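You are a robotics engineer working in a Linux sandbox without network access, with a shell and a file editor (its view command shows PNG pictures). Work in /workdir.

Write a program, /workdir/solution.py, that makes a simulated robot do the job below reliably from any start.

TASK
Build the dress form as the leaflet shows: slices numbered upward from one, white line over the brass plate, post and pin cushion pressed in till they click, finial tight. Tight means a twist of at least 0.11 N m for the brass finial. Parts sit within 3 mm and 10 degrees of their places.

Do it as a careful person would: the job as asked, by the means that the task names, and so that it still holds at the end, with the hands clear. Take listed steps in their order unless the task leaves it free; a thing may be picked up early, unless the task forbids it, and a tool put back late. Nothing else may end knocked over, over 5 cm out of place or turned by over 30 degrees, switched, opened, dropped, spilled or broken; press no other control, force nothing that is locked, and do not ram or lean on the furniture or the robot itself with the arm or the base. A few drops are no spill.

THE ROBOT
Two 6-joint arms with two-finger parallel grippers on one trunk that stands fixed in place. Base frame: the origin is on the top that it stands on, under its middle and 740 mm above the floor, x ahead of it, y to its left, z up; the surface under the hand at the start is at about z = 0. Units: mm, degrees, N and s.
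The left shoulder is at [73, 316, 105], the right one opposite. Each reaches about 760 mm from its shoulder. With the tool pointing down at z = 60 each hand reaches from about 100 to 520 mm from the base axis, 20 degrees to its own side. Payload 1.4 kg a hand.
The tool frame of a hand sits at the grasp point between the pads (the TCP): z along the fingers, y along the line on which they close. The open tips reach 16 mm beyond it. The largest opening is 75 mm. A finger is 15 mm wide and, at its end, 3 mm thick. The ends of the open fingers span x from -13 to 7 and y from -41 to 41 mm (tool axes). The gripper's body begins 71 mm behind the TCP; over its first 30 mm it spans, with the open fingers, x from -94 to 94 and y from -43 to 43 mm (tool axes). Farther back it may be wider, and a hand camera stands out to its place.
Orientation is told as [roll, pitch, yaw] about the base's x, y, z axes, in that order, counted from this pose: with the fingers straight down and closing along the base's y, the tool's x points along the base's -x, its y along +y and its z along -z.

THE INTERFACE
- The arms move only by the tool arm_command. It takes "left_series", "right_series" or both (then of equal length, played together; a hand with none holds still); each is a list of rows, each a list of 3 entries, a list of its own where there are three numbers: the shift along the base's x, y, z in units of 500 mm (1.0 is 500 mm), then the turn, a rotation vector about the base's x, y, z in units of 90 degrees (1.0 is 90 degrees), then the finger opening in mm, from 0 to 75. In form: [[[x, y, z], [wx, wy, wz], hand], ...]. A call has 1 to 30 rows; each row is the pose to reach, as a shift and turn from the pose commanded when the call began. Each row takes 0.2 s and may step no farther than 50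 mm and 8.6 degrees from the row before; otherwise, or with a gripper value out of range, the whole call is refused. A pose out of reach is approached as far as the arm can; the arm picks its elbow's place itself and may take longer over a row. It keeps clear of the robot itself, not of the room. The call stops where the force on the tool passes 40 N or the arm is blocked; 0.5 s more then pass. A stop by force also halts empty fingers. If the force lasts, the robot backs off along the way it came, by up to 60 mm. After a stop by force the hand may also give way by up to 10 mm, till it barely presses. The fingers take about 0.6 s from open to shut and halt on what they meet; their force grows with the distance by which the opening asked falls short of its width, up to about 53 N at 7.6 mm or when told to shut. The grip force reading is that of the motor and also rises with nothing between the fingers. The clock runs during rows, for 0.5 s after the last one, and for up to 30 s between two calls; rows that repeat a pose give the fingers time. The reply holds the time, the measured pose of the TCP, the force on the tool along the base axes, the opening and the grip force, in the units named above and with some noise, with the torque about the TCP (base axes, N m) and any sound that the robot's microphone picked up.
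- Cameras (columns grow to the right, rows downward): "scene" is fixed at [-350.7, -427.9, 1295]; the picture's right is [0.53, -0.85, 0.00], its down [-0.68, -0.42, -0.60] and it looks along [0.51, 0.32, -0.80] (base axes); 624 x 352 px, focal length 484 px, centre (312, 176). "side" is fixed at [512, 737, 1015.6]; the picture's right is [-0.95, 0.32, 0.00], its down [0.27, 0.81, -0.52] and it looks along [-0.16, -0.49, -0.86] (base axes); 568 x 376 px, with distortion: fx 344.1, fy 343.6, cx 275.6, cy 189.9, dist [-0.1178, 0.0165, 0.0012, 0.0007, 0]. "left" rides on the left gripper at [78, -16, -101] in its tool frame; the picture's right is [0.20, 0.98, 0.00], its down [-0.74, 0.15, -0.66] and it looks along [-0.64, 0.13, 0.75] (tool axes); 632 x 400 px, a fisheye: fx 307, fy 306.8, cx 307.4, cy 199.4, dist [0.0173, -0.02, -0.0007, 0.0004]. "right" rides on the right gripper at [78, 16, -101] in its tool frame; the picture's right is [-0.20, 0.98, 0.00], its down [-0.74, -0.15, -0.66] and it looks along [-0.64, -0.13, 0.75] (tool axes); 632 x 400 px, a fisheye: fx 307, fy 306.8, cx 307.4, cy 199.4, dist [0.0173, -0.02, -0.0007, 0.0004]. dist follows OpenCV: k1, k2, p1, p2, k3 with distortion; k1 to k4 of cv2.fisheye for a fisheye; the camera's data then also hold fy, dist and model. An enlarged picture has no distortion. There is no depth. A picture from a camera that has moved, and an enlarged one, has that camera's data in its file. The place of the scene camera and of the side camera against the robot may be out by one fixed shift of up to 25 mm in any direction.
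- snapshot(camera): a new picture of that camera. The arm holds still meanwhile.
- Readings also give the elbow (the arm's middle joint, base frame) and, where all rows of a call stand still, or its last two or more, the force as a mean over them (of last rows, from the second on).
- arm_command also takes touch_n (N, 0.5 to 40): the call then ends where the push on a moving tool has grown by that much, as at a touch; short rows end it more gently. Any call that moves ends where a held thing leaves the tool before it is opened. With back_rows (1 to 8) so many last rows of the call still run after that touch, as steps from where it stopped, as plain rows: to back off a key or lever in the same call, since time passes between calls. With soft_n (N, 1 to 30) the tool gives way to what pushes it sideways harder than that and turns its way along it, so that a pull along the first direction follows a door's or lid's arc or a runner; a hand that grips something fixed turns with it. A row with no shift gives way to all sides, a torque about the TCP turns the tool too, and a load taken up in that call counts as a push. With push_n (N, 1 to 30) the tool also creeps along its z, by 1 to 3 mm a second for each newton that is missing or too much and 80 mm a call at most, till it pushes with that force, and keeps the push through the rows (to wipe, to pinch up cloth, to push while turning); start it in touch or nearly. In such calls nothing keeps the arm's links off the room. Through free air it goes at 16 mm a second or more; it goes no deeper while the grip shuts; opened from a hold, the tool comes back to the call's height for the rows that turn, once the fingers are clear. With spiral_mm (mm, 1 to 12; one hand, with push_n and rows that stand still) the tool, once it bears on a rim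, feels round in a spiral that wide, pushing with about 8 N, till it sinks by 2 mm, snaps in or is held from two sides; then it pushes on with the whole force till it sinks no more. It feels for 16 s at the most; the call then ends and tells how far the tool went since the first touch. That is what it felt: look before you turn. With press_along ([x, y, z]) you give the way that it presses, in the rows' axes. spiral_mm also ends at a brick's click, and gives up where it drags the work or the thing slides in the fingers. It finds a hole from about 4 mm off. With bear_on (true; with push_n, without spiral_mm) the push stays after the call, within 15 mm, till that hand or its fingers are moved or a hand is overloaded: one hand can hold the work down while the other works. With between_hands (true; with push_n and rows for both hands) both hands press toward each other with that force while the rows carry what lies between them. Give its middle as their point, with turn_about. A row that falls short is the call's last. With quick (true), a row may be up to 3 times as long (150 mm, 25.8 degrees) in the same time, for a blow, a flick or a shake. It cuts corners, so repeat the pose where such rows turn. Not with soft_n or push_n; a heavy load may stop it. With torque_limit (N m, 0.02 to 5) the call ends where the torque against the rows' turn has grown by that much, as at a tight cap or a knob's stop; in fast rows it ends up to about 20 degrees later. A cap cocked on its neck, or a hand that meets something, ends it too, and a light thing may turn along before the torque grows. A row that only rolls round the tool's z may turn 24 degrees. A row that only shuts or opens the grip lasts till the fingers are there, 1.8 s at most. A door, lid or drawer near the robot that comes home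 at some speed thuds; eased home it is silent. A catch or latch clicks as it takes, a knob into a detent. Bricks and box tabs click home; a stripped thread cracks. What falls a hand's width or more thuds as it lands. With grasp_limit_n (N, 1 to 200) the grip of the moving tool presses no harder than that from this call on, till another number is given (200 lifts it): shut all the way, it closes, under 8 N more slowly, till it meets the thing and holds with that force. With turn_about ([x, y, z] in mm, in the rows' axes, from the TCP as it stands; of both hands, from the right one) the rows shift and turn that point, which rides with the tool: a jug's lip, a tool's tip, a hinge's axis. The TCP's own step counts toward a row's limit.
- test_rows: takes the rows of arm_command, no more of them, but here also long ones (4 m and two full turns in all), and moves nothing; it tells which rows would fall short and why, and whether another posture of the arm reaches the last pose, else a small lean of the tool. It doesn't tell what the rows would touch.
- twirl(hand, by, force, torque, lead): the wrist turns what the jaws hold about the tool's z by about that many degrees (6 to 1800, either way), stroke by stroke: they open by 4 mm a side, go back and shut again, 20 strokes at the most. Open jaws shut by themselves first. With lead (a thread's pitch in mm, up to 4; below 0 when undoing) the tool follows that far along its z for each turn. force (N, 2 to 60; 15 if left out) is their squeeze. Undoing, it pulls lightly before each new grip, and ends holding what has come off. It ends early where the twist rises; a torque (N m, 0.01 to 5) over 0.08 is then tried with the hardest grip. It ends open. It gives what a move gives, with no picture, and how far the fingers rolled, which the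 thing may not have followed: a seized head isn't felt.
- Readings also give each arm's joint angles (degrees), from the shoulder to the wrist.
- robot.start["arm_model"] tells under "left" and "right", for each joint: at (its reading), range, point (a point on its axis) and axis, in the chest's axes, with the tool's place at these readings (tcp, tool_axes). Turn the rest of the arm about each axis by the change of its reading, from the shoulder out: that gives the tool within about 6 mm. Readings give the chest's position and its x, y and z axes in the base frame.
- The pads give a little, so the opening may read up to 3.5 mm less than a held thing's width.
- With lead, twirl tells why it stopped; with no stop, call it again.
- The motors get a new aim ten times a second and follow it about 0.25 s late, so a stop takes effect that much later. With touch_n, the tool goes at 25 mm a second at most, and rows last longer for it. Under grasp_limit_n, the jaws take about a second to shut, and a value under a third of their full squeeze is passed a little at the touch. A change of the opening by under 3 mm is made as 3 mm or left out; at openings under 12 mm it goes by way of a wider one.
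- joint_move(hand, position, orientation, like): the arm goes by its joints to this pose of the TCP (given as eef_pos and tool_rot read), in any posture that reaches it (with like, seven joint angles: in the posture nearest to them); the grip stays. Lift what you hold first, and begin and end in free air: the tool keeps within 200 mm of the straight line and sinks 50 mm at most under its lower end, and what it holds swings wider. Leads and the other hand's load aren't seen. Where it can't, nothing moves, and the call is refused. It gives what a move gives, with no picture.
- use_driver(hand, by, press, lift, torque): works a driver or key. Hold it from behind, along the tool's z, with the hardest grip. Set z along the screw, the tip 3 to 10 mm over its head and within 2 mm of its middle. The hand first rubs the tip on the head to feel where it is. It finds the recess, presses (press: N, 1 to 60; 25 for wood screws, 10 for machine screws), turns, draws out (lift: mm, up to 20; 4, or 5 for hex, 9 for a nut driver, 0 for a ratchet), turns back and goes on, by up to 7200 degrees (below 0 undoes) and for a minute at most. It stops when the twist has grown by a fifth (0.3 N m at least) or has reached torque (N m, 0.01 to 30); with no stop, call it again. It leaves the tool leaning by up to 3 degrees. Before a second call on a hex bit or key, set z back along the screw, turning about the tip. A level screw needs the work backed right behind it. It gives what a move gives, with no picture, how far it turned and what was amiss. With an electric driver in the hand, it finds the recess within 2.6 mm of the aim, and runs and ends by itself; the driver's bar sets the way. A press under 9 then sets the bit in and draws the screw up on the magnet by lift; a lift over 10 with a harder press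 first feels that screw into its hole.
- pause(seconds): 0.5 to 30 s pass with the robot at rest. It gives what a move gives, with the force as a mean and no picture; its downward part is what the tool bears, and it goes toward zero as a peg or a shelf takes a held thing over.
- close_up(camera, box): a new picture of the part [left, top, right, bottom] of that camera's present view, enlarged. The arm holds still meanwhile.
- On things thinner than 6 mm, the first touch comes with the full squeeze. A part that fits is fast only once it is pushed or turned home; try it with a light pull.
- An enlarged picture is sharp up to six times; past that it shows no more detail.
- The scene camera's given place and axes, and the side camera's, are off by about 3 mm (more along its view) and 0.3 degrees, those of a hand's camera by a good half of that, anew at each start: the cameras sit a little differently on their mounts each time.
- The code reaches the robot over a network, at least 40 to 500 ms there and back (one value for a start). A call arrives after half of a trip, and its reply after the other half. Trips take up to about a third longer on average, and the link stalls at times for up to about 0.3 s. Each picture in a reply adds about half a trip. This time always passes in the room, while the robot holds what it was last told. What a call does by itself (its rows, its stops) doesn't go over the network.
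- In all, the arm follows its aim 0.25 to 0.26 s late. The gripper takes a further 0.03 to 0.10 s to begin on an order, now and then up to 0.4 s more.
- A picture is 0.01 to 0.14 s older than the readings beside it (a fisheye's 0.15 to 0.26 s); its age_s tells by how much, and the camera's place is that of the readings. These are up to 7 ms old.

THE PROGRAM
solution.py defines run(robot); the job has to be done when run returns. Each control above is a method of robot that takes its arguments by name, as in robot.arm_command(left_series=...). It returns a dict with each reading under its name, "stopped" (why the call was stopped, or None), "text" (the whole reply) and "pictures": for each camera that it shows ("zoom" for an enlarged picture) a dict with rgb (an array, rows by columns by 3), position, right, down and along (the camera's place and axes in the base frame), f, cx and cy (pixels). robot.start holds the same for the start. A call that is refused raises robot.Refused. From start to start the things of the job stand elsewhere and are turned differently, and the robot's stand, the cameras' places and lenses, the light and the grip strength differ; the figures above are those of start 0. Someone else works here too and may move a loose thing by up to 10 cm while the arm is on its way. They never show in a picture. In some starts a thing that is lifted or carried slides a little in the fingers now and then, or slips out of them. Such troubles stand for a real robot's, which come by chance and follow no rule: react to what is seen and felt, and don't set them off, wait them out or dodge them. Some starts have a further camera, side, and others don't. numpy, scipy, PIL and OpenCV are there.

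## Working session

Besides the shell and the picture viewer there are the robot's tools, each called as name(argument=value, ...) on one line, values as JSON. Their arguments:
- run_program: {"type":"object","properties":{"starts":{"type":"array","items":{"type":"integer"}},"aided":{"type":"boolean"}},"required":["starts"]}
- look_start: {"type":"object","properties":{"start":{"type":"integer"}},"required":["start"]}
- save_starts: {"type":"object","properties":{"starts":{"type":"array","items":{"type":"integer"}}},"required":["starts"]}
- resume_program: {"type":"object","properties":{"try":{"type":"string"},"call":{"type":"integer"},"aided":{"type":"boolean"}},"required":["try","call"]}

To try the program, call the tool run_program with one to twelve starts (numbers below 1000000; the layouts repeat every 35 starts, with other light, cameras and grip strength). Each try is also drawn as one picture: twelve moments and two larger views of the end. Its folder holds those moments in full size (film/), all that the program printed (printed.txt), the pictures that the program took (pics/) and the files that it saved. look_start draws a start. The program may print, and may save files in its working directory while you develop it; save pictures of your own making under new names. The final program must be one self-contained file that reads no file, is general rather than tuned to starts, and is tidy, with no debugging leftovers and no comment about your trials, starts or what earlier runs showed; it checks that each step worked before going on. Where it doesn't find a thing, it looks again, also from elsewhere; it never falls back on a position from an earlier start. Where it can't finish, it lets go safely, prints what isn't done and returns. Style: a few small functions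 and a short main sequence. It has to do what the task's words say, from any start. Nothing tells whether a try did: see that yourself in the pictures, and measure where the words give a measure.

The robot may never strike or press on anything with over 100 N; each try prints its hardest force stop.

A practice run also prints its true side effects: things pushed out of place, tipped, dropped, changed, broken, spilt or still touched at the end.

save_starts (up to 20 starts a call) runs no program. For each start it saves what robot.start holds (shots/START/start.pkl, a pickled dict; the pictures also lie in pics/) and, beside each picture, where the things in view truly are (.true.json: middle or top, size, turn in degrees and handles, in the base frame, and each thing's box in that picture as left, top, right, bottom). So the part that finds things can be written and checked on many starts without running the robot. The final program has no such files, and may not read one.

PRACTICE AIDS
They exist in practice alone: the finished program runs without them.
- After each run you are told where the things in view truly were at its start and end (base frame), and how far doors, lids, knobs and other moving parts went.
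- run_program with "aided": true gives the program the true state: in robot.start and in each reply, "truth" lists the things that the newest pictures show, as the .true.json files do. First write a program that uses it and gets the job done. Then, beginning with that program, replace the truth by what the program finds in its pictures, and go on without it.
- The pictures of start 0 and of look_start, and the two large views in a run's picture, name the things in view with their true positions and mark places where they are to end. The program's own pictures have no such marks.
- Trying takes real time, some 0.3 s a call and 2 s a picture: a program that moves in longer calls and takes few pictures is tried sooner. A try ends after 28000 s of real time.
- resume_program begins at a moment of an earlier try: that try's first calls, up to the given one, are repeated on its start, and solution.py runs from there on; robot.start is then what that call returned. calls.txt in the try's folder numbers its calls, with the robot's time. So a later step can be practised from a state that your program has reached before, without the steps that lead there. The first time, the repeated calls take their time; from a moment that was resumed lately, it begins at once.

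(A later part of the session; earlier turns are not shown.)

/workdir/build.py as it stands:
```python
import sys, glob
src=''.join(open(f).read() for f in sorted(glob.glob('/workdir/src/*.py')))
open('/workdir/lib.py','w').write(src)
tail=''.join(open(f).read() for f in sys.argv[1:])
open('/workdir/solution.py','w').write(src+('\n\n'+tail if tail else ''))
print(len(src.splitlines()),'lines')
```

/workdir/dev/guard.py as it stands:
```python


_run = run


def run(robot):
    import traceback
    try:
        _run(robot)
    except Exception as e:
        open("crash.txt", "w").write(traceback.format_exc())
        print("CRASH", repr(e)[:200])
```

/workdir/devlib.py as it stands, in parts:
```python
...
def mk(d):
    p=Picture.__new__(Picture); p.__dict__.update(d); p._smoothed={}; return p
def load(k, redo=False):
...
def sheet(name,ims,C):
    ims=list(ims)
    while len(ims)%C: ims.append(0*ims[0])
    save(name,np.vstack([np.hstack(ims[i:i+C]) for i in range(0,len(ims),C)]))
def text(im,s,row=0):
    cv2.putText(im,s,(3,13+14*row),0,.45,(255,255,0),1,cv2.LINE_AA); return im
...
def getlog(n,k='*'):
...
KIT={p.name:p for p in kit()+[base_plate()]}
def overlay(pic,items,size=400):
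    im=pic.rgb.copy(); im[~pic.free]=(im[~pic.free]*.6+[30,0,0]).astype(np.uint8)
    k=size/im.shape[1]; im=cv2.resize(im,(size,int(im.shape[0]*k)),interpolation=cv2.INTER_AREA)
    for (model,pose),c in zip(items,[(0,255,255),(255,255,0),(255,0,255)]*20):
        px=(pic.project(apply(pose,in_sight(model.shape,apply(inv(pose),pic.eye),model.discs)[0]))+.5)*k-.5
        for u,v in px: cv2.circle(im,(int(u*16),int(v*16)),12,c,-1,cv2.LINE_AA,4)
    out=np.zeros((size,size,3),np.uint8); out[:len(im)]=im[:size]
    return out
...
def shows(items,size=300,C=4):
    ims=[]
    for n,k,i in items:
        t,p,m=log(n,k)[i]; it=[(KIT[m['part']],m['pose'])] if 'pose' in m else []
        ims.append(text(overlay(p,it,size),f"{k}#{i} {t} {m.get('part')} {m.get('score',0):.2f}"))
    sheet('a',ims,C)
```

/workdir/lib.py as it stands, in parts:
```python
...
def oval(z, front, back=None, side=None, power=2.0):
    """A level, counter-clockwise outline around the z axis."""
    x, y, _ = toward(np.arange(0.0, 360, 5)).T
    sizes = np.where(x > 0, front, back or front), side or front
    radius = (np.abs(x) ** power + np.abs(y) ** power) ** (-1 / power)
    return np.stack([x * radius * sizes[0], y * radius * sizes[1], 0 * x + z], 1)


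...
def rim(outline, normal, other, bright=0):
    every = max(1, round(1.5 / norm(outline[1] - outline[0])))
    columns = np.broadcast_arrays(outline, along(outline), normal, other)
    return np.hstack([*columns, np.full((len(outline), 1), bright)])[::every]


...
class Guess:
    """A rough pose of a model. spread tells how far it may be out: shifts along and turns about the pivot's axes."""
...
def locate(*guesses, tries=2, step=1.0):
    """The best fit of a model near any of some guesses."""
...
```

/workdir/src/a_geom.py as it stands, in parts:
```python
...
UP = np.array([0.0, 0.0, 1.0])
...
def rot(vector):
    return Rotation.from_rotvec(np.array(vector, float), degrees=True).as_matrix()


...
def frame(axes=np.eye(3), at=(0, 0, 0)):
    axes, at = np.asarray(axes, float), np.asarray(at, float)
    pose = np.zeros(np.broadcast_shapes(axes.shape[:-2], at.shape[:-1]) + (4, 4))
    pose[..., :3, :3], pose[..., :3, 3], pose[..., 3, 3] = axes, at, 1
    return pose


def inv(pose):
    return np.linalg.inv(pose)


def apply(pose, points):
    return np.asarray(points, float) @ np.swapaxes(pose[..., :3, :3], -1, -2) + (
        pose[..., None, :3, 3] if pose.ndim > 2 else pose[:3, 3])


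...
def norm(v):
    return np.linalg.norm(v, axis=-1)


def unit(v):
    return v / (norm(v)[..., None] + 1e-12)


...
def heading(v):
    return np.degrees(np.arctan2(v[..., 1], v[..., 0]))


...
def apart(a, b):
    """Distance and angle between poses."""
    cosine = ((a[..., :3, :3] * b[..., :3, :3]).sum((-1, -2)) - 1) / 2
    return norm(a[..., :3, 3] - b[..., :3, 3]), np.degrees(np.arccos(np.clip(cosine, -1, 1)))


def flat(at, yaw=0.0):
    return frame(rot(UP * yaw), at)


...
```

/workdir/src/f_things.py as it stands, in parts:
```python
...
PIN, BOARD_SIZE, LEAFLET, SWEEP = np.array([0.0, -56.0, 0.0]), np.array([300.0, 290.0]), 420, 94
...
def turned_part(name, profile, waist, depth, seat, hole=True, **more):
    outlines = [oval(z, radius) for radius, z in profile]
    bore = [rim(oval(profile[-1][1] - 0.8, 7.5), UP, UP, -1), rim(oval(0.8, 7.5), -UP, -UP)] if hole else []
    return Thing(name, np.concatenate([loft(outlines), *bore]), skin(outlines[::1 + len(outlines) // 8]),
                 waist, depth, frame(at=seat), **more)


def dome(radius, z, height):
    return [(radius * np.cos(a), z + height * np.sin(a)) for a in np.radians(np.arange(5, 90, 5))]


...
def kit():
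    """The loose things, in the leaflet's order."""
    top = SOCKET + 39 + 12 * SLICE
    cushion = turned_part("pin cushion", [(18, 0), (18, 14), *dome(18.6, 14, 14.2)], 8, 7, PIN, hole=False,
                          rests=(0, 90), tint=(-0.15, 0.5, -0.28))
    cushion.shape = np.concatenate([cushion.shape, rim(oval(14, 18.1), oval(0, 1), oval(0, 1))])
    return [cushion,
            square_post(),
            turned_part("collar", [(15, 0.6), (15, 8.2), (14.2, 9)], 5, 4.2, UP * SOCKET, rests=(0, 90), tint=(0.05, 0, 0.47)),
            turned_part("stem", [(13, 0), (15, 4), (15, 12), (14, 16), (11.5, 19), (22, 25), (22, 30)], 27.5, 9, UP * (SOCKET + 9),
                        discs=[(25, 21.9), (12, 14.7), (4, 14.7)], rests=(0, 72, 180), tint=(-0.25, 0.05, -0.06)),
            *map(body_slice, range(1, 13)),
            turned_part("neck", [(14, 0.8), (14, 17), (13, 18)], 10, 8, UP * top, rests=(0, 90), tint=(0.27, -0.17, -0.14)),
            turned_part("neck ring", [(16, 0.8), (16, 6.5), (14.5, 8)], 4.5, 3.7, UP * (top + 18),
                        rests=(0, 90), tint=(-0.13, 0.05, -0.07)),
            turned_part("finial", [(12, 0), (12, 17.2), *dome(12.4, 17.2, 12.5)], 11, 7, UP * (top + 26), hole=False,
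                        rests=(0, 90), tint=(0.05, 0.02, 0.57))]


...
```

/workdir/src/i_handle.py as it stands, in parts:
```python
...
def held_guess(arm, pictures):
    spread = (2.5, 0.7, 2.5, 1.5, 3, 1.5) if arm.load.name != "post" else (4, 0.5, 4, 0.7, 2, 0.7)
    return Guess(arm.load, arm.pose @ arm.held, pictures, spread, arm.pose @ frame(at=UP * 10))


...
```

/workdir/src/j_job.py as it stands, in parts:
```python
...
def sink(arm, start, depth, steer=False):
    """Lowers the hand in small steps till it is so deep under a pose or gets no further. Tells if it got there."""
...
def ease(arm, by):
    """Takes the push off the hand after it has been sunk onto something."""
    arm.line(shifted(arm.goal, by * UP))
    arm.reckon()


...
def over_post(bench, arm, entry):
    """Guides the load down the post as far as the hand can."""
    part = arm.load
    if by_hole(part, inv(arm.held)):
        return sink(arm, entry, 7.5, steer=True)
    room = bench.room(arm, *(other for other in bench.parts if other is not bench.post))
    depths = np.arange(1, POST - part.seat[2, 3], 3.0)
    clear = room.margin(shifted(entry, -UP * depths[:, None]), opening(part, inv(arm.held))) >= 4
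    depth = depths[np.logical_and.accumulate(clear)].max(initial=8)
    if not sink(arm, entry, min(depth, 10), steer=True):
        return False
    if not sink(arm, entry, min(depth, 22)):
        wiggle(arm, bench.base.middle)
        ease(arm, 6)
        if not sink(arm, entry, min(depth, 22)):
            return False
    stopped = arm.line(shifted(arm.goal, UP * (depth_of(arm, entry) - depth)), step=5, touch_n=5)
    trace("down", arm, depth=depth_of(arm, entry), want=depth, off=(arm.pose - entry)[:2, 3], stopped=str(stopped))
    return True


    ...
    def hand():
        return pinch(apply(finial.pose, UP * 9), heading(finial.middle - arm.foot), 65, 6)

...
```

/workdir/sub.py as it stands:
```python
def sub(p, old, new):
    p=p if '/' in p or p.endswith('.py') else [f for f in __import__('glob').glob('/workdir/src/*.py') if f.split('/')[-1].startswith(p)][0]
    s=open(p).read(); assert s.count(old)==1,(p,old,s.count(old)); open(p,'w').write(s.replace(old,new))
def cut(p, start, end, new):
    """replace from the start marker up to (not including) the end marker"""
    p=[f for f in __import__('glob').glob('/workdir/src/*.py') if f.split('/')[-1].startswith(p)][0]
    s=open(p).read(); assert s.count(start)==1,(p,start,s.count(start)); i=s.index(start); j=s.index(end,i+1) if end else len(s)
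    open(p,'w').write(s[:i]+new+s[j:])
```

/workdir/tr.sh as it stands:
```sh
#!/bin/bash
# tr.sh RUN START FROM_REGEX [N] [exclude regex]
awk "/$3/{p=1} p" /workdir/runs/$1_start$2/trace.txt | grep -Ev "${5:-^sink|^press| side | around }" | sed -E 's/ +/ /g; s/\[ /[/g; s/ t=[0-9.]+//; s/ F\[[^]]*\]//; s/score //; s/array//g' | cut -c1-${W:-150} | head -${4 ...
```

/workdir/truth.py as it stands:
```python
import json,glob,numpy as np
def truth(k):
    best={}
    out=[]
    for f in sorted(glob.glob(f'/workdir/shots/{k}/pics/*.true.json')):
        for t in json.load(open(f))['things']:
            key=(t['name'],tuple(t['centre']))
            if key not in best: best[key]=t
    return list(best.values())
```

View /workdir/v/a.png

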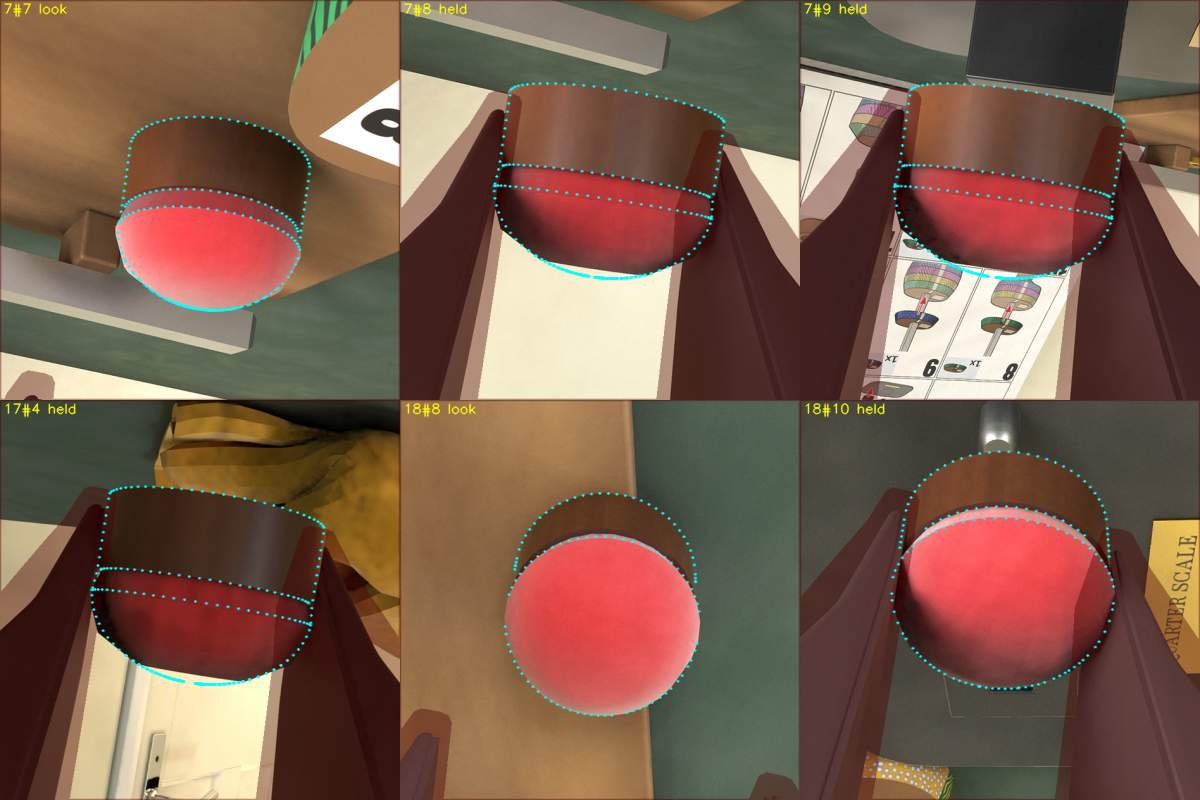

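```bash
cd /workdir && export OMP_NUM_THREADS=1 OPENBLAS_NUM_THREADS=1 && cat > e1.py <<'E'
from sub import *
sub('f_',"""[(18, 0), (18, 14), *dome(18.6, 14, 14.2)], 8, 7, PIN, hole=False,
                          rests=(0, 90), tint=(-0.15, 0.5, -0.28))
    cushion.shape = np.concatenate([cushion.shape, rim(oval(14, 18.1), oval(0, 1), oval(0, 1))])""",
"""[(18, 0), (18, 12.4), *dome(18.4, 15, 13.4)[:13]], 8, 7, PIN, hole=False,
                          discs=[(16, 19.7)], rests=(0, 90), tint=(-0.15, 0.5, -0.28))
    seams = [rim(oval(z, radius), oval(0, 1), oval(0, 1)) for z, radius in ((12.4, 17.5), (16, 18.4))]
    cushion.shape = np.concatenate([cushion.shape, *seams])""")
E
python3 e1.py; W=170 ./tr.sh 035 1 'fetch.*neck ' 75 '^press| side | around '
```

```text
fetch left [294.8 253.3 337.2] gap 18.7 part=neck cost=[1.4 0.1] tilt=45.0
#203 look neck 0.88 at [353.9 -193.2 2.3] lean 1 moved [1.3 -3.7 2.8] [-0.4 0.2 0. ]
at left [353.6 -185. 19.3] gap 39.6 off=[0.6 -0.3 1. ]
gripped left [353.7 -184.5 18.9] gap 26.4 want=28.0
#204 held neck 0.63 at [353.3 -164. 57.4] lean 1 moved [-0.2 5.1 1.2] [1.3 0.5 -0. ]
#205 held neck 0.85 at [325. 253.2 285.5] lean 2 moved [0.9 -0. -0.6] [0.4 -0.8 0. ]
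#206 held neck 0.77 at [323.7 253.8 269.5] lean 0 moved [0.4 -0. -0.3] [0.2 0.1 0. ]
#209 align neck 0.79 at [323.8 253.8 269.5] lean 0 moved [0.1 -0. -0. ] [0. -0. 0.] | post [323.3 254.2 7.1] 0.76
error left [318.9 254.3 285.9] gap 26.4 error=[-0.4 -0.5 -0.6] turn=[0.1 -0.4 -0.3]
sink left [318.1 254.7 283.7] gap 26.4 depth=-2.2 lead=1.4 off=[-0.3 -0.2] turn=[0.3 -0.1 -0.3]
sink left [318.2 254.5 280. ] gap 26.4 depth=1.5 lead=1.1 off=[-0.2 -0.4] turn=[0.3 -0.1 -0.3]
sink left [318.5 255. 276.9] gap 26.4 depth=4.6 lead=1.5 off=[0.1 0.1] turn=[0.3 -0.2 -0.2]
sink left [317.7 254.9 273.7] gap 26.4 depth=7.8 lead=1.8 off=[-0.6 0. ] turn=[0.3 -0.1 -0.2]
sink left [318.4 253.9 271.3] gap 26.4 depth=10.2 lead=2.1 off=[0.1 -0.9] turn=[0.3 -0.2 -0.3]
sink left [318.2 254.8 268.4] gap 26.4 depth=13.1 lead=0.6 off=[-0.1 -0.1] turn=[0.2 -0.2 -0.2]
sink left [317.8 254. 268.2] gap 26.4 depth=13.3 lead=3.9 off=[-0.5 -0.9] turn=[0.1 -0.9 -0.4]
sink left [317.9 254.8 267.7] gap 26.4 depth=13.8 lead=7.0 off=[-0.5 -0.1] turn=[-0. -1.5 -0.2]
sink left [317.6 254.5 267.6] gap 26.4 depth=13.9 lead=10.3 off=[-0.7 -0.3] turn=[-0.2 -2.2 -0.2]
sink left [317.5 254.9 267.3] gap 26.4 depth=14.2 lead=13.5 off=[-0.9 0.1] turn=[-0.4 -3. -0.2]
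wiggle left [316.8 254.7 266.7] gap 26.4 
sink left [316.9 254.8 266.7] gap 26.4 depth=14.8 lead=3.6 off=[-1.4 -0.1] turn=[-0.5 -2.1 -0. ]
sink left [317.1 254.5 266.5] gap 26.4 depth=15.0 lead=6.8 off=[-1.2 -0.3] turn=[-0.6 -2.7 -0. ]
sink left [317.1 254.8 266.2] gap 26.4 depth=15.3 lead=10.0 off=[-1.3 -0.1] turn=[-0.7 -3.4 0. ]
sink left [317.7 254.8 264.9] gap 26.4 depth=16.6 lead=12.2 off=[-0.6 -0.1] turn=[-0.8 -4. 0. ]
STUCK left [317.7 254.8 264.9] gap 26.4 
#210 held neck 0.86 at [323. 255.7 273. ] lean 1 moved [-0.2 0. 0.4] [0.1 0.4 -0. ]
#211 held neck 0.84 at [322.9 253.4 283.6] lean 0 moved [-0.2 -0.1 0.1] [0. 0. 0.]
#212 held neck 0.82 at [323.6 254.4 269.4] lean 0 moved [-0.1 0. -0.3] [-0. 0.1 -0. ]
#215 align neck 0.83 at [323.6 254.5 269.4] lean 0 moved [-0. 0. 0.] [-0. 0. -0.] | post [323.5 254.6 7.1] 0.79
error left [319. 255.1 285.6] gap 26.4 error=[-0.1 -0.1 -0.7] turn=[0.1 -0.2 -0.2]
sink left [319.2 255.4 282.6] gap 26.4 depth=-1.3 lead=0.5 off=[0.4 0.2] turn=[-0. -0. -0.2]
sink left [318.3 254.4 279.9] gap 26.4 depth=1.4 lead=1.3 off=[-0.5 -0.9] turn=[-0. -0.1 -0.4]
sink left [318.9 255.9 276.1] gap 26.4 depth=5.2 lead=1.0 off=[0.1 0.6] turn=[-0.1 -0.1 -0.2]
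sink left [318.3 254.9 272.3] gap 26.4 depth=8.9 lead=0.7 off=[-0.5 -0.3] turn=[-0.1 -0. -0.3]
sink left [318.5 255.3 271.1] gap 26.4 depth=10.1 lead=1.1 off=[-0.3 0.1] turn=[-0.1 -0.1 -0.3]
sink left [318.5 256. 269.3] gap 26.4 depth=12.0 lead=1.7 off=[-0.3 0.7] turn=[-0.2 -0.5 -0.3]
sink left [318.6 256.3 269. ] gap 26.4 depth=12.3 lead=4.9 off=[-0.2 1. ] turn=[-0.3 -1.2 -0.2]
sink left [318.5 256.2 268.7] gap 26.4 depth=12.5 lead=8.1 off=[-0.4 0.9] turn=[-0.5 -1.9 -0.2]
sink left [318.1 256. 268.4] gap 26.4 depth=12.8 lead=11.3 off=[-0.7 0.7] turn=[-0.6 -2.4 -0.2]
sink left [318.1 255.9 268.2] gap 26.4 depth=13.1 lead=14.6 off=[-0.7 0.7] turn=[-0.8 -3.2 -0.2]
wiggle left [317.6 255. 266.6] gap 26.4 
sink left [317.6 255.1 266.9] gap 26.4 depth=14.4 lead=3.6 off=[-1.3 -0.1] turn=[-0.8 -2.1 -0.2]
sink left [317.3 254.6 266.5] gap 26.4 depth=14.8 lead=6.7 off=[-1.5 -0.6] turn=[-0.9 -2.8 -0.3]
sink left [317.4 254.8 266. ] gap 26.4 depth=15.2 lead=9.8 off=[-1.4 -0.4] turn=[-1. -3.4 -0.2]
sink left [319.2 254. 265.2] gap 26.4 depth=16.1 lead=12.4 off=[0.4 -1.3] turn=[-1.1 -4. -0.2]
STUCK left [319.2 254. 265.2] gap 26.4 
#216 held neck 0.78 at [322.1 255.6 272.6] lean 3 moved [-0.9 0. 0.5] [0.3 1.9 0. ]
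#217 held neck 0.82 at [324.3 253.8 285.9] lean 0 moved [-0.1 0. -0.2] [0. 0.1 0. ]
#218 held neck 0.69 at [321.9 254.7 270.9] lean 1 moved [-1.1 0.1 1. ] [0. 0.8 -0. ]
#221 align neck 0.66 at [321.2 254.7 270.9] lean 1 moved [-0.7 0. -0. ] [-0. 0.3 0. ] | post [323.3 254.4 7.5] 0.79
error left [318.8 255.3 285.5] gap 26.4 error=[0.1 2.1 0.4] turn=[1.1 0.1 -0. ]
#222 held neck 0.61 at [323. 254.3 270.6] lean 0 moved [-0.4 0. -0.2] [-0.1 0.2 -0. ]
#225 align neck 0.65 at [322.5 254.3 270.5] lean 1 moved [-0.5 0. -0.1] [0.1 0.6 -0. ] | post [323.7 254.7 7.4] 0.70
error left [320.8 254.9 285.4] gap 26.4 error=[-0.5 1.2 0. ] turn=[0.7 0.2 0.1]
sink left [320.8 255.3 281.7] gap 26.4 depth=-1.3 lead=0.0 off=[-1. 0.] turn=[-0. 0.7 0. ]
sink left [321.5 255.5 281.4] gap 26.4 depth=-1.0 lead=3.3 off=[-0.3 0.2] turn=[-0.1 0.5 0.1]
sink left [321.3 255.4 281.1] gap 26.4 depth=-0.8 lead=6.5 off=[-0.5 0.2] turn=[-0.2 -0.4 0.1]
sink left [321. 254.6 280.9] gap 26.4 depth=-0.5 lead=9.7 off=[-0.8 -0.6] turn=[-0.3 -0.9 -0.1]
STUCK left [321. 254.6 280.9] gap 26.4 
#226 held neck 0.72 at [324.4 254.1 279.7] lean 2 moved [-1. 0.1 0.3] [-0.1 0.5 0. ]
#227 held neck 0.75 at [321.6 255.4 286.7] lean 0 moved [-1. 0.1 -0.4] [-0.1 0.1 -0. ]
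#228 held neck 0.70 at [322.6 254.8 270.5] lean 0 moved [-0.9 0.1 0.2] [0. 0.2 0. ]
#231 align neck 0.75 at [322.1 254.8 270.5] lean 0 moved [-0.5 0. 0. ] [0. -0. 0.] | post [323.6 254.4 7.8] 0.73
error left [323.5 255.1 285.3] gap 26.4 error=[0.3 1.5 -0.3] turn=[0.4 -0.1 0.2]
sink left [325.3 254.9 284.6] gap 26.4 depth=-4.0 lead=2.8 off=[0.5 0.2] turn=[-0.1 0.1 0.2]
sink left [325.6 254.2 281.6] gap 26.4 depth=-1.0 lead=3.3 off=[0.9 -0.5] turn=[-0.1 -0.3 -0. ]
sink left [325.5 255.3 281.8] gap 26.4 depth=-1.1 lead=7.0 off=[0.7 0.7] turn=[-0.3 -1.1 0.2]
sink left [325.2 254.5 281.6] gap 26.4 depth=-1.0 lead=10.3 off=[0.4 -0.1] turn=[-0.4 -1.7 0.1]
STUCK left [325.2 254.5 281.6] gap 26.4 
#232 held neck 0.75 at [321. 254.4 281.3] lean 1 moved [-0.7 0. 0. ] [0.1 0.2 0. ]
FAILED the neck does not go into its place {}
#233 held neck 0.80 at [352.9 -166.8 60. ] lean 1 moved [0. -0.2 -0.1] [-0.2 0. -0. ]
put left [355.9 -193. 20.2] gap 26.2 off=[-1.3 1.6 -3.2]
#234 look neck 0.87 at [359. -201.7 3.1] lean 1 moved [5.1 -8.5 0.8] [0. -0.1 -0. ]
#235 base base 0.73 at [323.8 254.7 8.9] lean 0 moved [0.2 0.3 1. ] [0. -0. 0.2]
```

```bash
cd /workdir && export OMP_NUM_THREADS=1 OPENBLAS_NUM_THREADS=1 && python3 build.py dev/trace.py dev/full.py dev/guard.py && grep -E '^#(21[3-9]|22[0-9]|23[01]) side' runs/035_start1/trace.txt | sed -E 's/ +/ /g' | cut -c1-130; python3 -c "
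from devlib import *
shows([(35,1,i) for i in (212,216,218,222,228,214,220,230)],size=330,C=4)"
```

```text
2551 lines
#213 side post score 0.80 at [321.5 255.2 9.4] lean 0 moved [-1.9 0.6 2.2] [-0. 0. -0.]
#214 side neck score 0.37 at [324. 254.3 269.1] lean 0 moved [ 0.4 -0.1 -0.3] [0. 0. 0.]
#219 side post score 0.78 at [321.8 255.9 9.3] lean 0 moved [-1.7 1.5 1.9] [-0. -0. 0.]
#220 side neck score 0.23 at [321.9 254.7 269.9] lean 1 moved [-0. -0. -1.] [ 0. 0. -0.]
#223 side post score 0.84 at [321.5 255.3 9.4] lean 0 moved [-2.1 0.6 1.9] [-0. -0. 0.]
#224 side neck score 0.18 at [323. 254.3 269.6] lean 0 moved [ 0. -0. -1.] [ 0. -0. -0.]
#229 side post score 0.76 at [321.5 255.1 9.3] lean 0 moved [-2.2 0.7 1.6] [-0. -0. 0.]
#230 side neck score 0.30 at [322.5 254.8 269.7] lean 0 moved [-0.1 -0. -0.8] [ 0. 0. -0.]
```

View /workdir/v/a.png

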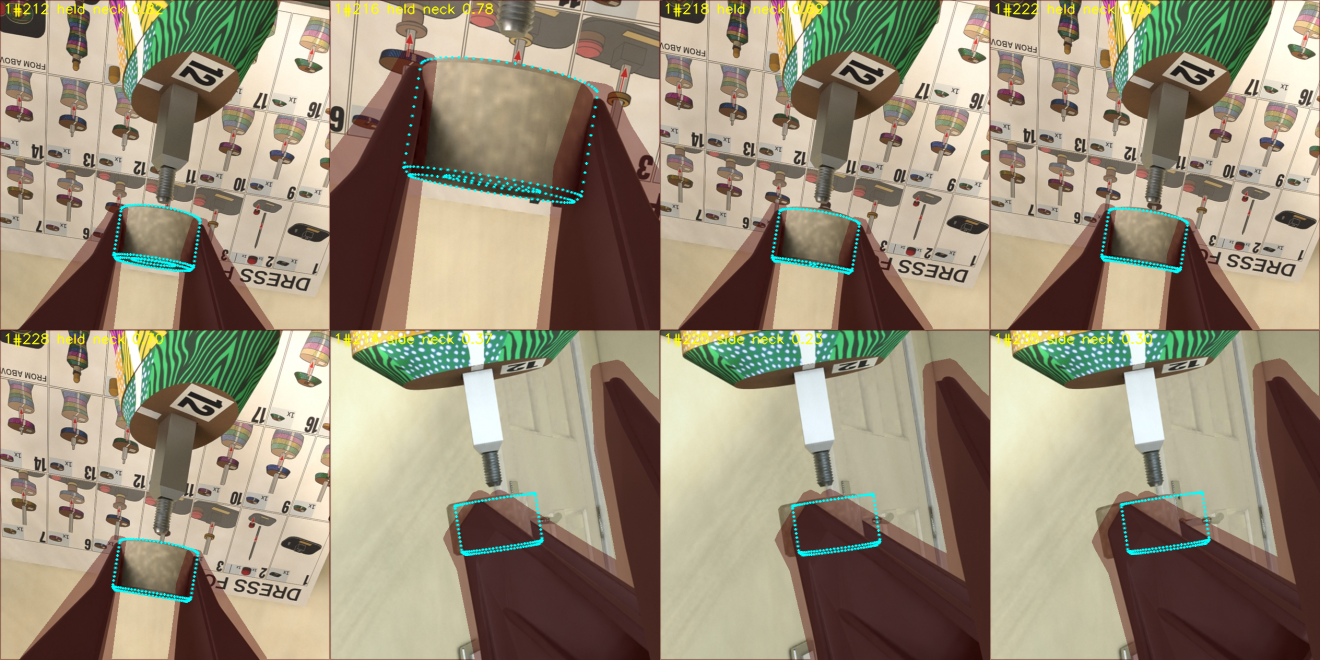

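```bash
cd /workdir && export OMP_NUM_THREADS=1 OPENBLAS_NUM_THREADS=1 && cat > t_bias.py <<'E'
from devlib import *
import sys
f='/workdir/data/pairs.pkl'
if not os.path.exists(f):
    P=[]
    for n,k in [(35,7),(35,17),(35,18),(35,1),(35,3),(35,6),(35,10),(35,11),(33,2),(32,0),(33,4),(33,8),(33,13),(33,18),(33,9)]:
        try: L=getlog(n,k)
        except Exception as e: continue
        for i in range(len(L)-1):
            (t,p,m),(t2,p2,m2)=L[i],L[i+1]
            if t=='look' and t2=='held' and m['part']==m2['part'] and 'slice' not in m['part'] and m['part']!='post':
                def pk(p):
                    d=dict(p.__dict__); d['rgb']=cv2.imencode('.png',p.rgb)[1]; d['_smoothed']={}; d['_free']=None; return d
                P.append((m['part'],n,k,i,pk(p),m['pose'],pk(p2),m2['was']))
        del L
    pickle.dump(P,open(f,'wb'))
def up(d):
    p=mk(d); p.rgb=cv2.imdecode(p.rgb,1)
    if 'mask' in d: p._free=np.unpackbits(d['mask'])[:p.rgb.shape[0]*p.rgb.shape[1]].reshape(p.rgb.shape[:2])>0
    return p
ALL=pickle.load(open(f,'rb'))
def pairs(name): return [(n,k,i,up(a),pa,up(b),pb) for nm,n,k,i,a,pa,b,pb in ALL if nm==name]
def ev(m,P,draw=None):
    R=[];ims=[]
    for n,k,i,a,pa,b,pb in P:
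        pose=pa
        for _ in range(2): fa=locate(Guess(m,flat(pose[:3,3],heading(pose[:3,0])),[a],(3,3,3,.5,.5,.1)),tries=1); pose=fa.pose
        was=pb@inv(pa)@pose; pose=was; hand=b.pose@inv(b.mount)
        for _ in range(4): fb=locate(Guess(m,pose,[b],(2.5,.7,2.5,1.5,3,1.5),hand@frame(at=UP*10)),tries=1); pose=fb.pose
        c=lambda T: apply(T,UP*m.height/2)
        s=unit(b.eye-c(was)); d=c(pose)-c(was)
        R.append([k,np.degrees(np.arcsin(s[2])),d@s,norm(np.cross(d,s)),apart(pose,was)[1],fa.score,fb.score])
        if draw: ims.append((R[-1][1],text(overlay(b,[(m,pose)],330),f'{k}#{i} {d@s:.1f}')))
    R=np.array(R)
    if draw: sheet('a',[im for e,im in sorted(ims,key=lambda x:x[0])][:8],4)
    return R[np.argsort(R[:,1])]
if __name__=='__main__':
    for name in sys.argv[1:]:
        R=ev(KIT[name],pairs(name)); print(name); print(np.round(R.T[1:5],1)); print(R[:,5:].mean(0))
E
timeout 570 python3 t_bias.py neck 'neck ring' collar stem finial 'pin cushion'
```

```text
neck
[[ 6.1  9.7 15.3 15.5 15.7 15.7 15.8 16.1 16.2 16.8 22.9 29.9 37.8 79.2 80.5]
 [-0.8  3.1 -1.3  0.7  2.2  3.1 -2.   1.   3.5  1.9  1.   0.  -0.4 -0.6  0.1]
 [ 0.5  0.   0.7  0.2  0.5  1.2  0.7  0.5  0.8  0.1  2.2  1.6  1.5  3.1  2.8]
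 [ 0.2  0.4  0.5  4.4  0.   5.1  0.5  0.1  2.9  0.2  0.5  0.1  1.4  0.8  0.2]]
[0.71 0.62]
neck ring
[[16.8 17.1 17.3 17.3 17.5 18.  18.  18.  44.5 45.3]
 [ 1.   1.7 -0.3  0.7  0.1 -0.6 -1.7  0.4 -0.9 -0.2]
 [ 0.8  0.5  0.4  0.2  0.5  0.8  0.5  1.1  0.1  0.5]
 [ 3.4  0.6  0.2  0.5  0.5  0.2  0.8  0.2  1.   1.1]]
[0.69 0.66]
collar
[[ 7.7 16.2 16.6 16.8 16.9 16.9 17.1 17.4 17.6 18.  18.5 40.3 40.4]
 [ 1.   0.9 -0.1  0.5  0.6  0.5 -0.1 -0.6 -1.2 -0.4  1.9 -0.   0.8]
 [ 0.1  0.3  0.2  0.1  0.4  0.3  0.7  0.5  0.5  0.4  0.6  0.4  0.6]
 [ 1.1  0.3  0.6  0.3  0.6  0.3  0.4  0.1  0.5  0.6  0.3  0.1  0.9]]
[0.76 0.75]
stem
[[18.5 19.5 19.7 19.8 19.8 19.9 20.  20.  20.3 21.1 30.5 35.2 41.8 76.9]
 [-0.2 -0.  -1.7 -1.3  0.2 -0.4 -0.1 -0.3 -0.5 -0.1 -0.8 -0.5 -0.9 -0.7]
 [ 0.5  0.5  0.5  0.6  0.6  0.6  0.4  1.   0.4  0.9  1.2  2.4  5.2  1.3]
 [ 0.2  0.2  0.3  0.2  0.3  0.3  0.4  0.3  0.5  0.6  0.2  0.4  3.1  0.7]]
[0.75 0.68]
finial
[[ 4.4  4.8  5.1  5.5  5.5  6.3 14.  14.9 15.9 17. ]
 [ 0.  -0.4 -0.1 -0.7 -0.7  0.3 -1.8 -1.1 -0.9  0.7]
 [ 1.5  0.8  1.6  0.9  0.7  1.1  0.4  0.2  0.9  1. ]
 [ 0.3  0.7  0.2  0.7  0.9  0.5  0.6  0.2  1.4  0.2]]
[0.85 0.88]
pin cushion
[[ 2.4  3.6  3.6  3.9  4.  11.8 32.1 41.9 42.3 42.5 42.6 43.4 43.6 43.8 44.2 44.4 59. ]
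 [-0.3 -2.5 -2.3 -1.5 -1.9 -0.8 -2.6 -1.8 -1.7 -2.2 -1.6 -1.4 -1.2 -1.5 -1.8 -1.9 -2.2]
 [ 2.1  0.8  0.5  0.4  0.3  1.8  0.5  0.2  0.4  0.3  0.3  0.3  0.7  0.2  0.3  0.5  1.1]
 [ 0.6  0.6  0.3  0.1  0.3  0.7  0.9  0.4  0.2  0.3  0.2  0.2  0.2  0.2  0.5  0.6  0.1]]
[0.77 0.8 ]
```

```bash
cd /workdir && export OMP_NUM_THREADS=1 OPENBLAS_NUM_THREADS=1 && for k in 1 3 6 17 18 10 11; do echo "== $k"; grep -E ' side (pin cushion|collar|stem|neck|neck ring|finial|post) score' runs/035_start$k/trace.txt | sed -E 's/ +/ /g; s/^#[0-9]+ side //; s/ at .*//; s/ score//' | awk '{s=$NF; $NF=""; a[$0]=a[$0]" "s} END{for(k in a) if (k!~/post/) print k":"substr(a[k],1,70)}' | tr '\n' ';'; echo; grep -E ' side slice' runs/035_start$k/trace.txt | awk '{printf "%s ",$6}' | cut -c1-200; echo; done
```

```text
== 1
pin cushion : 0.48 0.49;stem : 0.86 0.89;neck ring : 0.54 0.59;neck : 0.40 0.37 0.23 0.18 0.30 0.54 0.41 0.44 0.51 0.43 0.49 0.51 0.42 0.49;collar : 0.92 0.78;finial : 0.91 0.96;
0.91 0.94 0.90 0.93 0.96 0.98 0.97 0.94 0.96 0.88 0.91 0.96 0.91 0.92 0.95 

== 3
pin cushion : 0.71 0.63;stem : 0.79 0.82;neck ring : 0.58 0.60;neck : 0.77 0.79;collar : 0.88 0.91;finial : 0.92 0.87;
0.81 0.92 0.87 0.93 0.89 0.89 0.94 0.95 0.90 0.89 0.90 0.91 0.92 0.85 0.89 

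== 6
pin cushion : 0.57 0.61;stem : 0.78;neck ring : 0.65 0.62;neck : 0.75 0.76 0.68;collar : 0.79 0.68;finial : 0.95 0.95;
0.78 0.87 0.83 0.89 0.85 0.85 0.86 0.83 0.84 0.89 0.88 0.85 0.86 

== 17
pin cushion : 0.94 0.92 0.85 0.65 0.94 0.90 0.94 0.90 0.77;stem : 0.67 0.71;neck ring : 0.00 0.29;neck : 0.00 0.44;collar : 0.00 0.00;finial : 0.83;
0.75 0.72 0.81 0.73 0.74 0.84 0.74 0.77 0.89 0.81 0.88 0.65 0.76 

== 18
pin cushion : 0.56;stem : 0.80 0.85;neck ring : 0.26 0.14;neck : 0.79 0.72 0.70;collar : 0.00 0.00;finial : 0.73;
0.85 0.83 0.97 0.93 0.70 0.72 0.72 0.90 0.79 0.83 0.82 0.90 0.90 0.87 0.93 0.81 0.91 0.84 0.85 0.70 0.85 0.91 

== 10


== 11
```

```bash
cd /workdir && export OMP_NUM_THREADS=1 OPENBLAS_NUM_THREADS=1 && cat > t_b2.py <<'E'
from t_bias import *
P=pairs('neck')
for prof in ([(14,0.8),(14,17),(13,18)],[(14,0.4),(14,17.6)],[(14,0.2),(14,17.8)],[(13.8,0),(13.8,18)],[(14,0),(14,18)]):
  for hole in (True,False):
    m=turned_part('neck',prof,10,8,UP,hole=hole)
    R=ev(m,P,draw=prof[0]==(14,0.2) and hole); print(prof,hole,np.round(R[:,2],1),'%.2f %.2f'%(R[:,2].mean(),R[:,2].std()),np.round(R[:,4:].mean(0),2))
E
timeout 570 python3 t_b2.py
```

```text
[(14, 0.8), (14, 17), (13, 18)] True [-0.8  3.1 -1.3  0.7  2.2  3.1 -2.   1.   3.5  1.9  1.   0.  -0.4 -0.6  0.1] 0.75 1.65 [1.16 0.71 0.62]
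[(14, 0.8), (14, 17), (13, 18)] False [-1.   3.1 -1.   0.3  2.1 -2.6 -2.   1.   1.8  0.9  0.3 -0.  -0.7 -0.1  0.2] 0.15 1.45 [0.79 0.7  0.69]
[(14, 0.4), (14, 17.6)] True [-0.1  3.5  0.6  2.4 -0.2 -0.3  2.2 -0.1  0.4 -2.8 -0.1  0.4  0.4 -0.5 -0.3] 0.36 1.40 [0.77 0.6  0.62]
[(14, 0.4), (14, 17.6)] False [ 0.4  3.4  2.2  2.9  2.6  0.3  1.1  0.8 -0.9 -2.1  0.  -0.   0.3 -0.6 -0.6] 0.65 1.48 [1.2  0.61 0.71]
[(14, 0.2), (14, 17.8)] True [-1.2  2.5  0.8  1.2  2.  -0.9 -1.5 -0.7  1.9  2.5 -1.6  0.4 -0.7 -0.5 -0.4] 0.25 1.42 [0.73 0.6  0.63]
[(14, 0.2), (14, 17.8)] False [-0.4  1.4 -1.1 -1.3  1.3  0.7  0.5  0.8 -1.5 -3.  -0.8 -1.5 -0.1 -0.5 -0.5] -0.40 1.17 [1.12 0.57 0.71]
[(13.8, 0), (13.8, 18)] True [-1.6  2.3  1.3  0.9  1.6 -0.3  0.5  1.3  2.   2.1  0.3  0.3 -0.5 -0.7 -0.2] 0.61 1.11 [0.7  0.6  0.64]
[(13.8, 0), (13.8, 18)] False [-2.   2.2 -0.8  0.3 -3.8  0.6 -1.1  1.8  2.2 -3.9  0.4  0.1 -0.2 -0.6 -0.4] -0.34 1.78 [0.92 0.59 0.7 ]
[(14, 0), (14, 18)] True [-1.4  2.5  1.1  0.7  1.5 -0.8 -1.5  1.5  1.2  1.6  0.5 -1.1 -0.2 -0.5 -0.5] 0.31 1.22 [0.71 0.59 0.63]
[(14, 0), (14, 18)] False [-1.3  2.9  0.9 -1.8 -2.9  0.1 -1.5 -2.  -3.  -0.9 -1.2 -3.3 -0.1 -0.4  0.2] -0.95 1.58 [1.06 0.55 0.69]
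```

View /workdir/v/a.png

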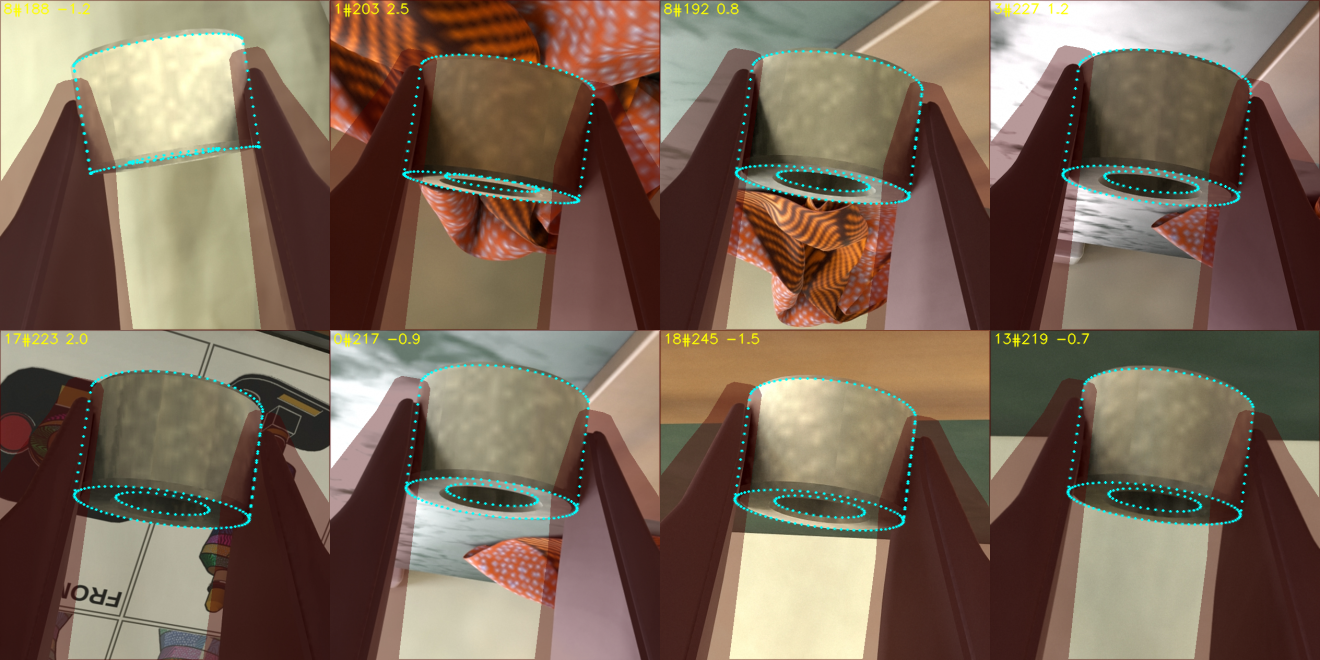

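```bash
cd /workdir && export OMP_NUM_THREADS=1 OPENBLAS_NUM_THREADS=1 && cat > e1.py <<'E'
from sub import *
sub('i_',"""    spread = (2.5, 0.7, 2.5, 1.5, 3, 1.5) if arm.load.name != "post" else (4, 0.5, 4, 0.7, 2, 0.7)
    return Guess(arm.load, arm.pose @ arm.held, pictures, spread, arm.pose @ frame(at=UP * 10))
""",'''    """How the load is thought to be held; a single picture tells little about how far off a plain part is."""
    farther = 2.5 if arm.load.number or len(pictures) > 1 else 0.7
    spread = (2.5, 0.7, farther, 1.5, 3, 1.5) if arm.load.name != "post" else (4, 0.5, 4, 0.7, 2, 0.7)
    return Guess(arm.load, arm.pose @ arm.held, pictures, spread, arm.pose @ frame(rot([0, -35, 0]), UP * 10))
''')
sub('j_',"""        if not sink(arm, entry, min(depth, 22)):
            return False
""","""        if not sink(arm, entry, min(depth, 22)):
            ease(arm, 9)
            return not part.number
""")
sub('j_','''"""Guides the load down the post as far as the hand can."""''','''"""Guides the load down the post as far as the hand can; a round part that binds frees itself when it is let go."""''')
E
python3 e1.py; grep -c wiggle runs/03[235]_start*/trace.txt | grep -v ':0' | tr '\n' ' '; grep -c STUCK runs/03[235]_start*/trace.txt | grep -v ':0'| tr '\n' ' '; echo;  W=170 ./tr.sh 035 3 'fetch.*post ' 22 '^press|^sink| around '; W=170 ./tr.sh 035 6 'fetch.*post ' 26 '^press|^sink| around ' | tail -22
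```

```text
runs/032_start0/trace.txt:1 runs/033_start18/trace.txt:1 runs/033_start4/trace.txt:1 runs/033_start8/trace.txt:1 runs/033_start9/trace.txt:2 runs/035_start1/trace.txt:3 runs/035_start17/trace.txt:2 runs/035_start18/trace.txt:1 runs/035_start6/trace.txt:1 runs/033_start18/trace.txt:2 runs/033_start2/trace.txt:1 runs/033_start8/trace.txt:1 runs/033_start9/trace.txt:1 runs/035_start1/trace.txt:8 runs/035_start7/trace.txt:3 
fetch left [500.8 401.9 83.2] gap 75.0 part=post cost=[1.5 0.1] tilt=70.0
#15 look post 0.67 at [503.8 516.1 24.9] lean 90 moved [-1. 0.3 0.1] [0. 0. 0.1]
at left [502. 387.3 36.6] gap 22.2 off=[0.1 -0.3 0.3]
gripped left [501.9 387.4 36.7] gap 9.3 want=10.0
#16 held post 0.85 at [501.5 507.1 78.9] lean 90 moved [0.8 -0. 2.2] [0.4 -0.2 0.1]
#17 held post 0.59 at [332. 136.3 55. ] lean 1 moved [-0.4 0.7 0.1] [0.1 -0.1 0. ]
#18 held post 0.69 at [348.1 122.3 41.6] lean 9 moved [15.5 -12.5 1.4] [-5.9 -7.5 -0.5]
error left [326. 140. 168.9] gap 9.3 error=[19.2 0.5 0.8] turn=[0.6 -9.3 -0.6]
#19 held post 0.64 at [332.6 134.9 41.3] lean 0 moved [-1. 0.7 -0. ] [0.2 0.3 -0.2]
#20 side base 0.66 at [332.8 132.8 10.4] lean 0 moved [-0.6 -1.8 1.5] [0. -0. 0.]
#21 side post 0.25 at [335.8 136.1 41.8] lean 0 moved [3.2 1.3 0.5] [-0. 0. -0.]
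#22 side base 0.71 at [331.9 135.7 10.1] lean 0 moved [-1.6 1.1 1.3] [0. -0. -0.1]
#23 side post 0.27 at [330.8 137.6 42.3] lean 0 moved [-1.8 2.7 1. ] [-0. -0. 0.]
#24 align post 0.64 at [332.4 135. 41.3] lean 0 moved [-0.2 0.1 -0. ] [0. 0. 0.] | base [333.5 134.6 8.8] 0.00
FAILED the post and the base are not seen as they should be {}
#25 held post 0.70 at [504.6 498.7 81.7] lean 88 moved [-0.3 0.1 -0.7] [-0. -0. 0.1]
put left [504.3 383. 45.7] gap 9.3 off=[3.4 2.2 -12.3]
#26 look post 0.71 at [506.8 516.1 25.1] lean 90 moved [3. 0. 0.1] [0. 0.1 -0.2]
#27 base base 0.89 at [331.3 133.1 9.6] lean 0 moved [-2.1 -1.6 0.7] [-0. 0. -0.4]
#28 ends post 0.82 at [507.1 515.2 25.5] lean 90 moved [0.2 -0.9 0.5] [0.1 -0.3 0.1]
tip [68. 6.] {}
fetch left [502.3 403.7 81.8] gap 75.0 part=post cost=[2.2 0.1] tilt=70.0
#16 held post 0.70 at [507.6 500.6 82.1] lean 90 moved [0.4 0. 1.9] [0.3 0. -0.1]
#17 held post 0.75 at [333.5 141.9 49.1] lean 1 moved [-0.4 0.8 0. ] [0.2 0. -0. ]
#18 held post 0.79 at [315.2 149.3 40.8] lean 10 moved [-18.1 12.6 1.9] [5.6 8.2 2.1]
error left [326.3 142.1 168.9] gap 9.6 error=[-24. -2.7 -0.3] turn=[-1.1 10.3 2.1]
#19 held post 0.70 at [351.7 122.3 41.6] lean 10 moved [17.3 -13.4 1.9] [-5.6 -8.1 -1.6]
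error left [326.9 141.7 168.1] gap 9.6 error=[21.2 1. 0.5] turn=[1. -9.7 -1.8]
#20 held post 0.72 at [350.9 125.4 43.2] lean 9 moved [14.7 -9.8 1.5] [-5. -7.4 -1.2]
error left [327.6 141.9 171.6] gap 9.6 error=[18.6 2.8 2. ] turn=[1.3 -9.4 -1.1]
#21 held post 0.86 at [334.9 134.6 42.4] lean 0 moved [-0.1 -0.3 -0.1] [-0.1 0.1 0. ]
#22 side base 0.63 at [333.1 137.2 10.8] lean 0 moved [-1.9 1.6 1.7] [-0. -0. 0.1]
#23 side post 0.38 at [330.5 133.2 46.6] lean 0 moved [-4.4 -1.5 4.2] [-0. -0. -0.]
#24 side base 0.75 at [331.7 137.1 12.7] lean 0 moved [-3.3 1.5 3.6] [0. 0. -0.1]
#25 side post 0.19 at [334.1 136.2 43.3] lean 0 moved [-0.8 1.5 0.9] [-0. -0. -0.]
#26 align post 0.82 at [334.7 134.8 42.4] lean 0 moved [-0.3 0.2 -0. ] [0. 0. 0.] | base [335. 135.5 9.1] 0.00
FAILED the post and the base are not seen as they should be {}
#27 held post 0.63 at [511.8 492.2 83.7] lean 89 moved [-0.1 0.1 3.3] [1.2 0. -0. ]
put left [506.7 379.8 43.7] gap 9.6 off=[4.3 1.1 -10.9]
#28 look post 0.62 at [510.1 513.4 25.2] lean 90 moved [1. 0.1 0.1] [0. 0.2 0.3]
#29 base base 0.88 at [333.3 134.8 9.4] lean 0 moved [-1.7 -0.7 0.3] [0. -0. -0.3]
#30 ends post 0.77 at [510.5 512.4 25.3] lean 90 moved [0.4 -1. 0.1] [0. -0.2 0.1]
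tip [62. 7.] {}
fetch left [504. 402.2 81.6] gap 74.8 part=post cost=[2.3 0.1] tilt=70.0
```

```bash
cd /workdir && export OMP_NUM_THREADS=1 OPENBLAS_NUM_THREADS=1 && python3 -c "
from devlib import *
shows([(35,3,i) for i in (17,18,19,21,23)]+[(35,6,i) for i in (17,18,19,20,23)],size=280,C=5)"; grep -h 'held post' runs/03[235]_start*/trace.txt | sed -E 's/ +/ /g; s/\[ /[/g' | awk -F'moved' '{split($2,a,/[][ ]+/); if (a[2]^2+a[3]^2>9) print}' | cut -c1-120
```

```text
#18 held post score 0.69 at [348.1 122.3 41.6] lean 9 moved [15.5 -12.5 1.4] [-5.9 -7.5 -0.5]
#18 held post score 0.79 at [315.2 149.3 40.8] lean 10 moved [-18.1 12.6 1.9] [5.6 8.2 2.1]
#19 held post score 0.70 at [351.7 122.3 41.6] lean 10 moved [17.3 -13.4 1.9] [-5.6 -8.1 -1.6]
#20 held post score 0.72 at [350.9 125.4 43.2] lean 9 moved [14.7 -9.8 1.5] [-5. -7.4 -1.2]
```

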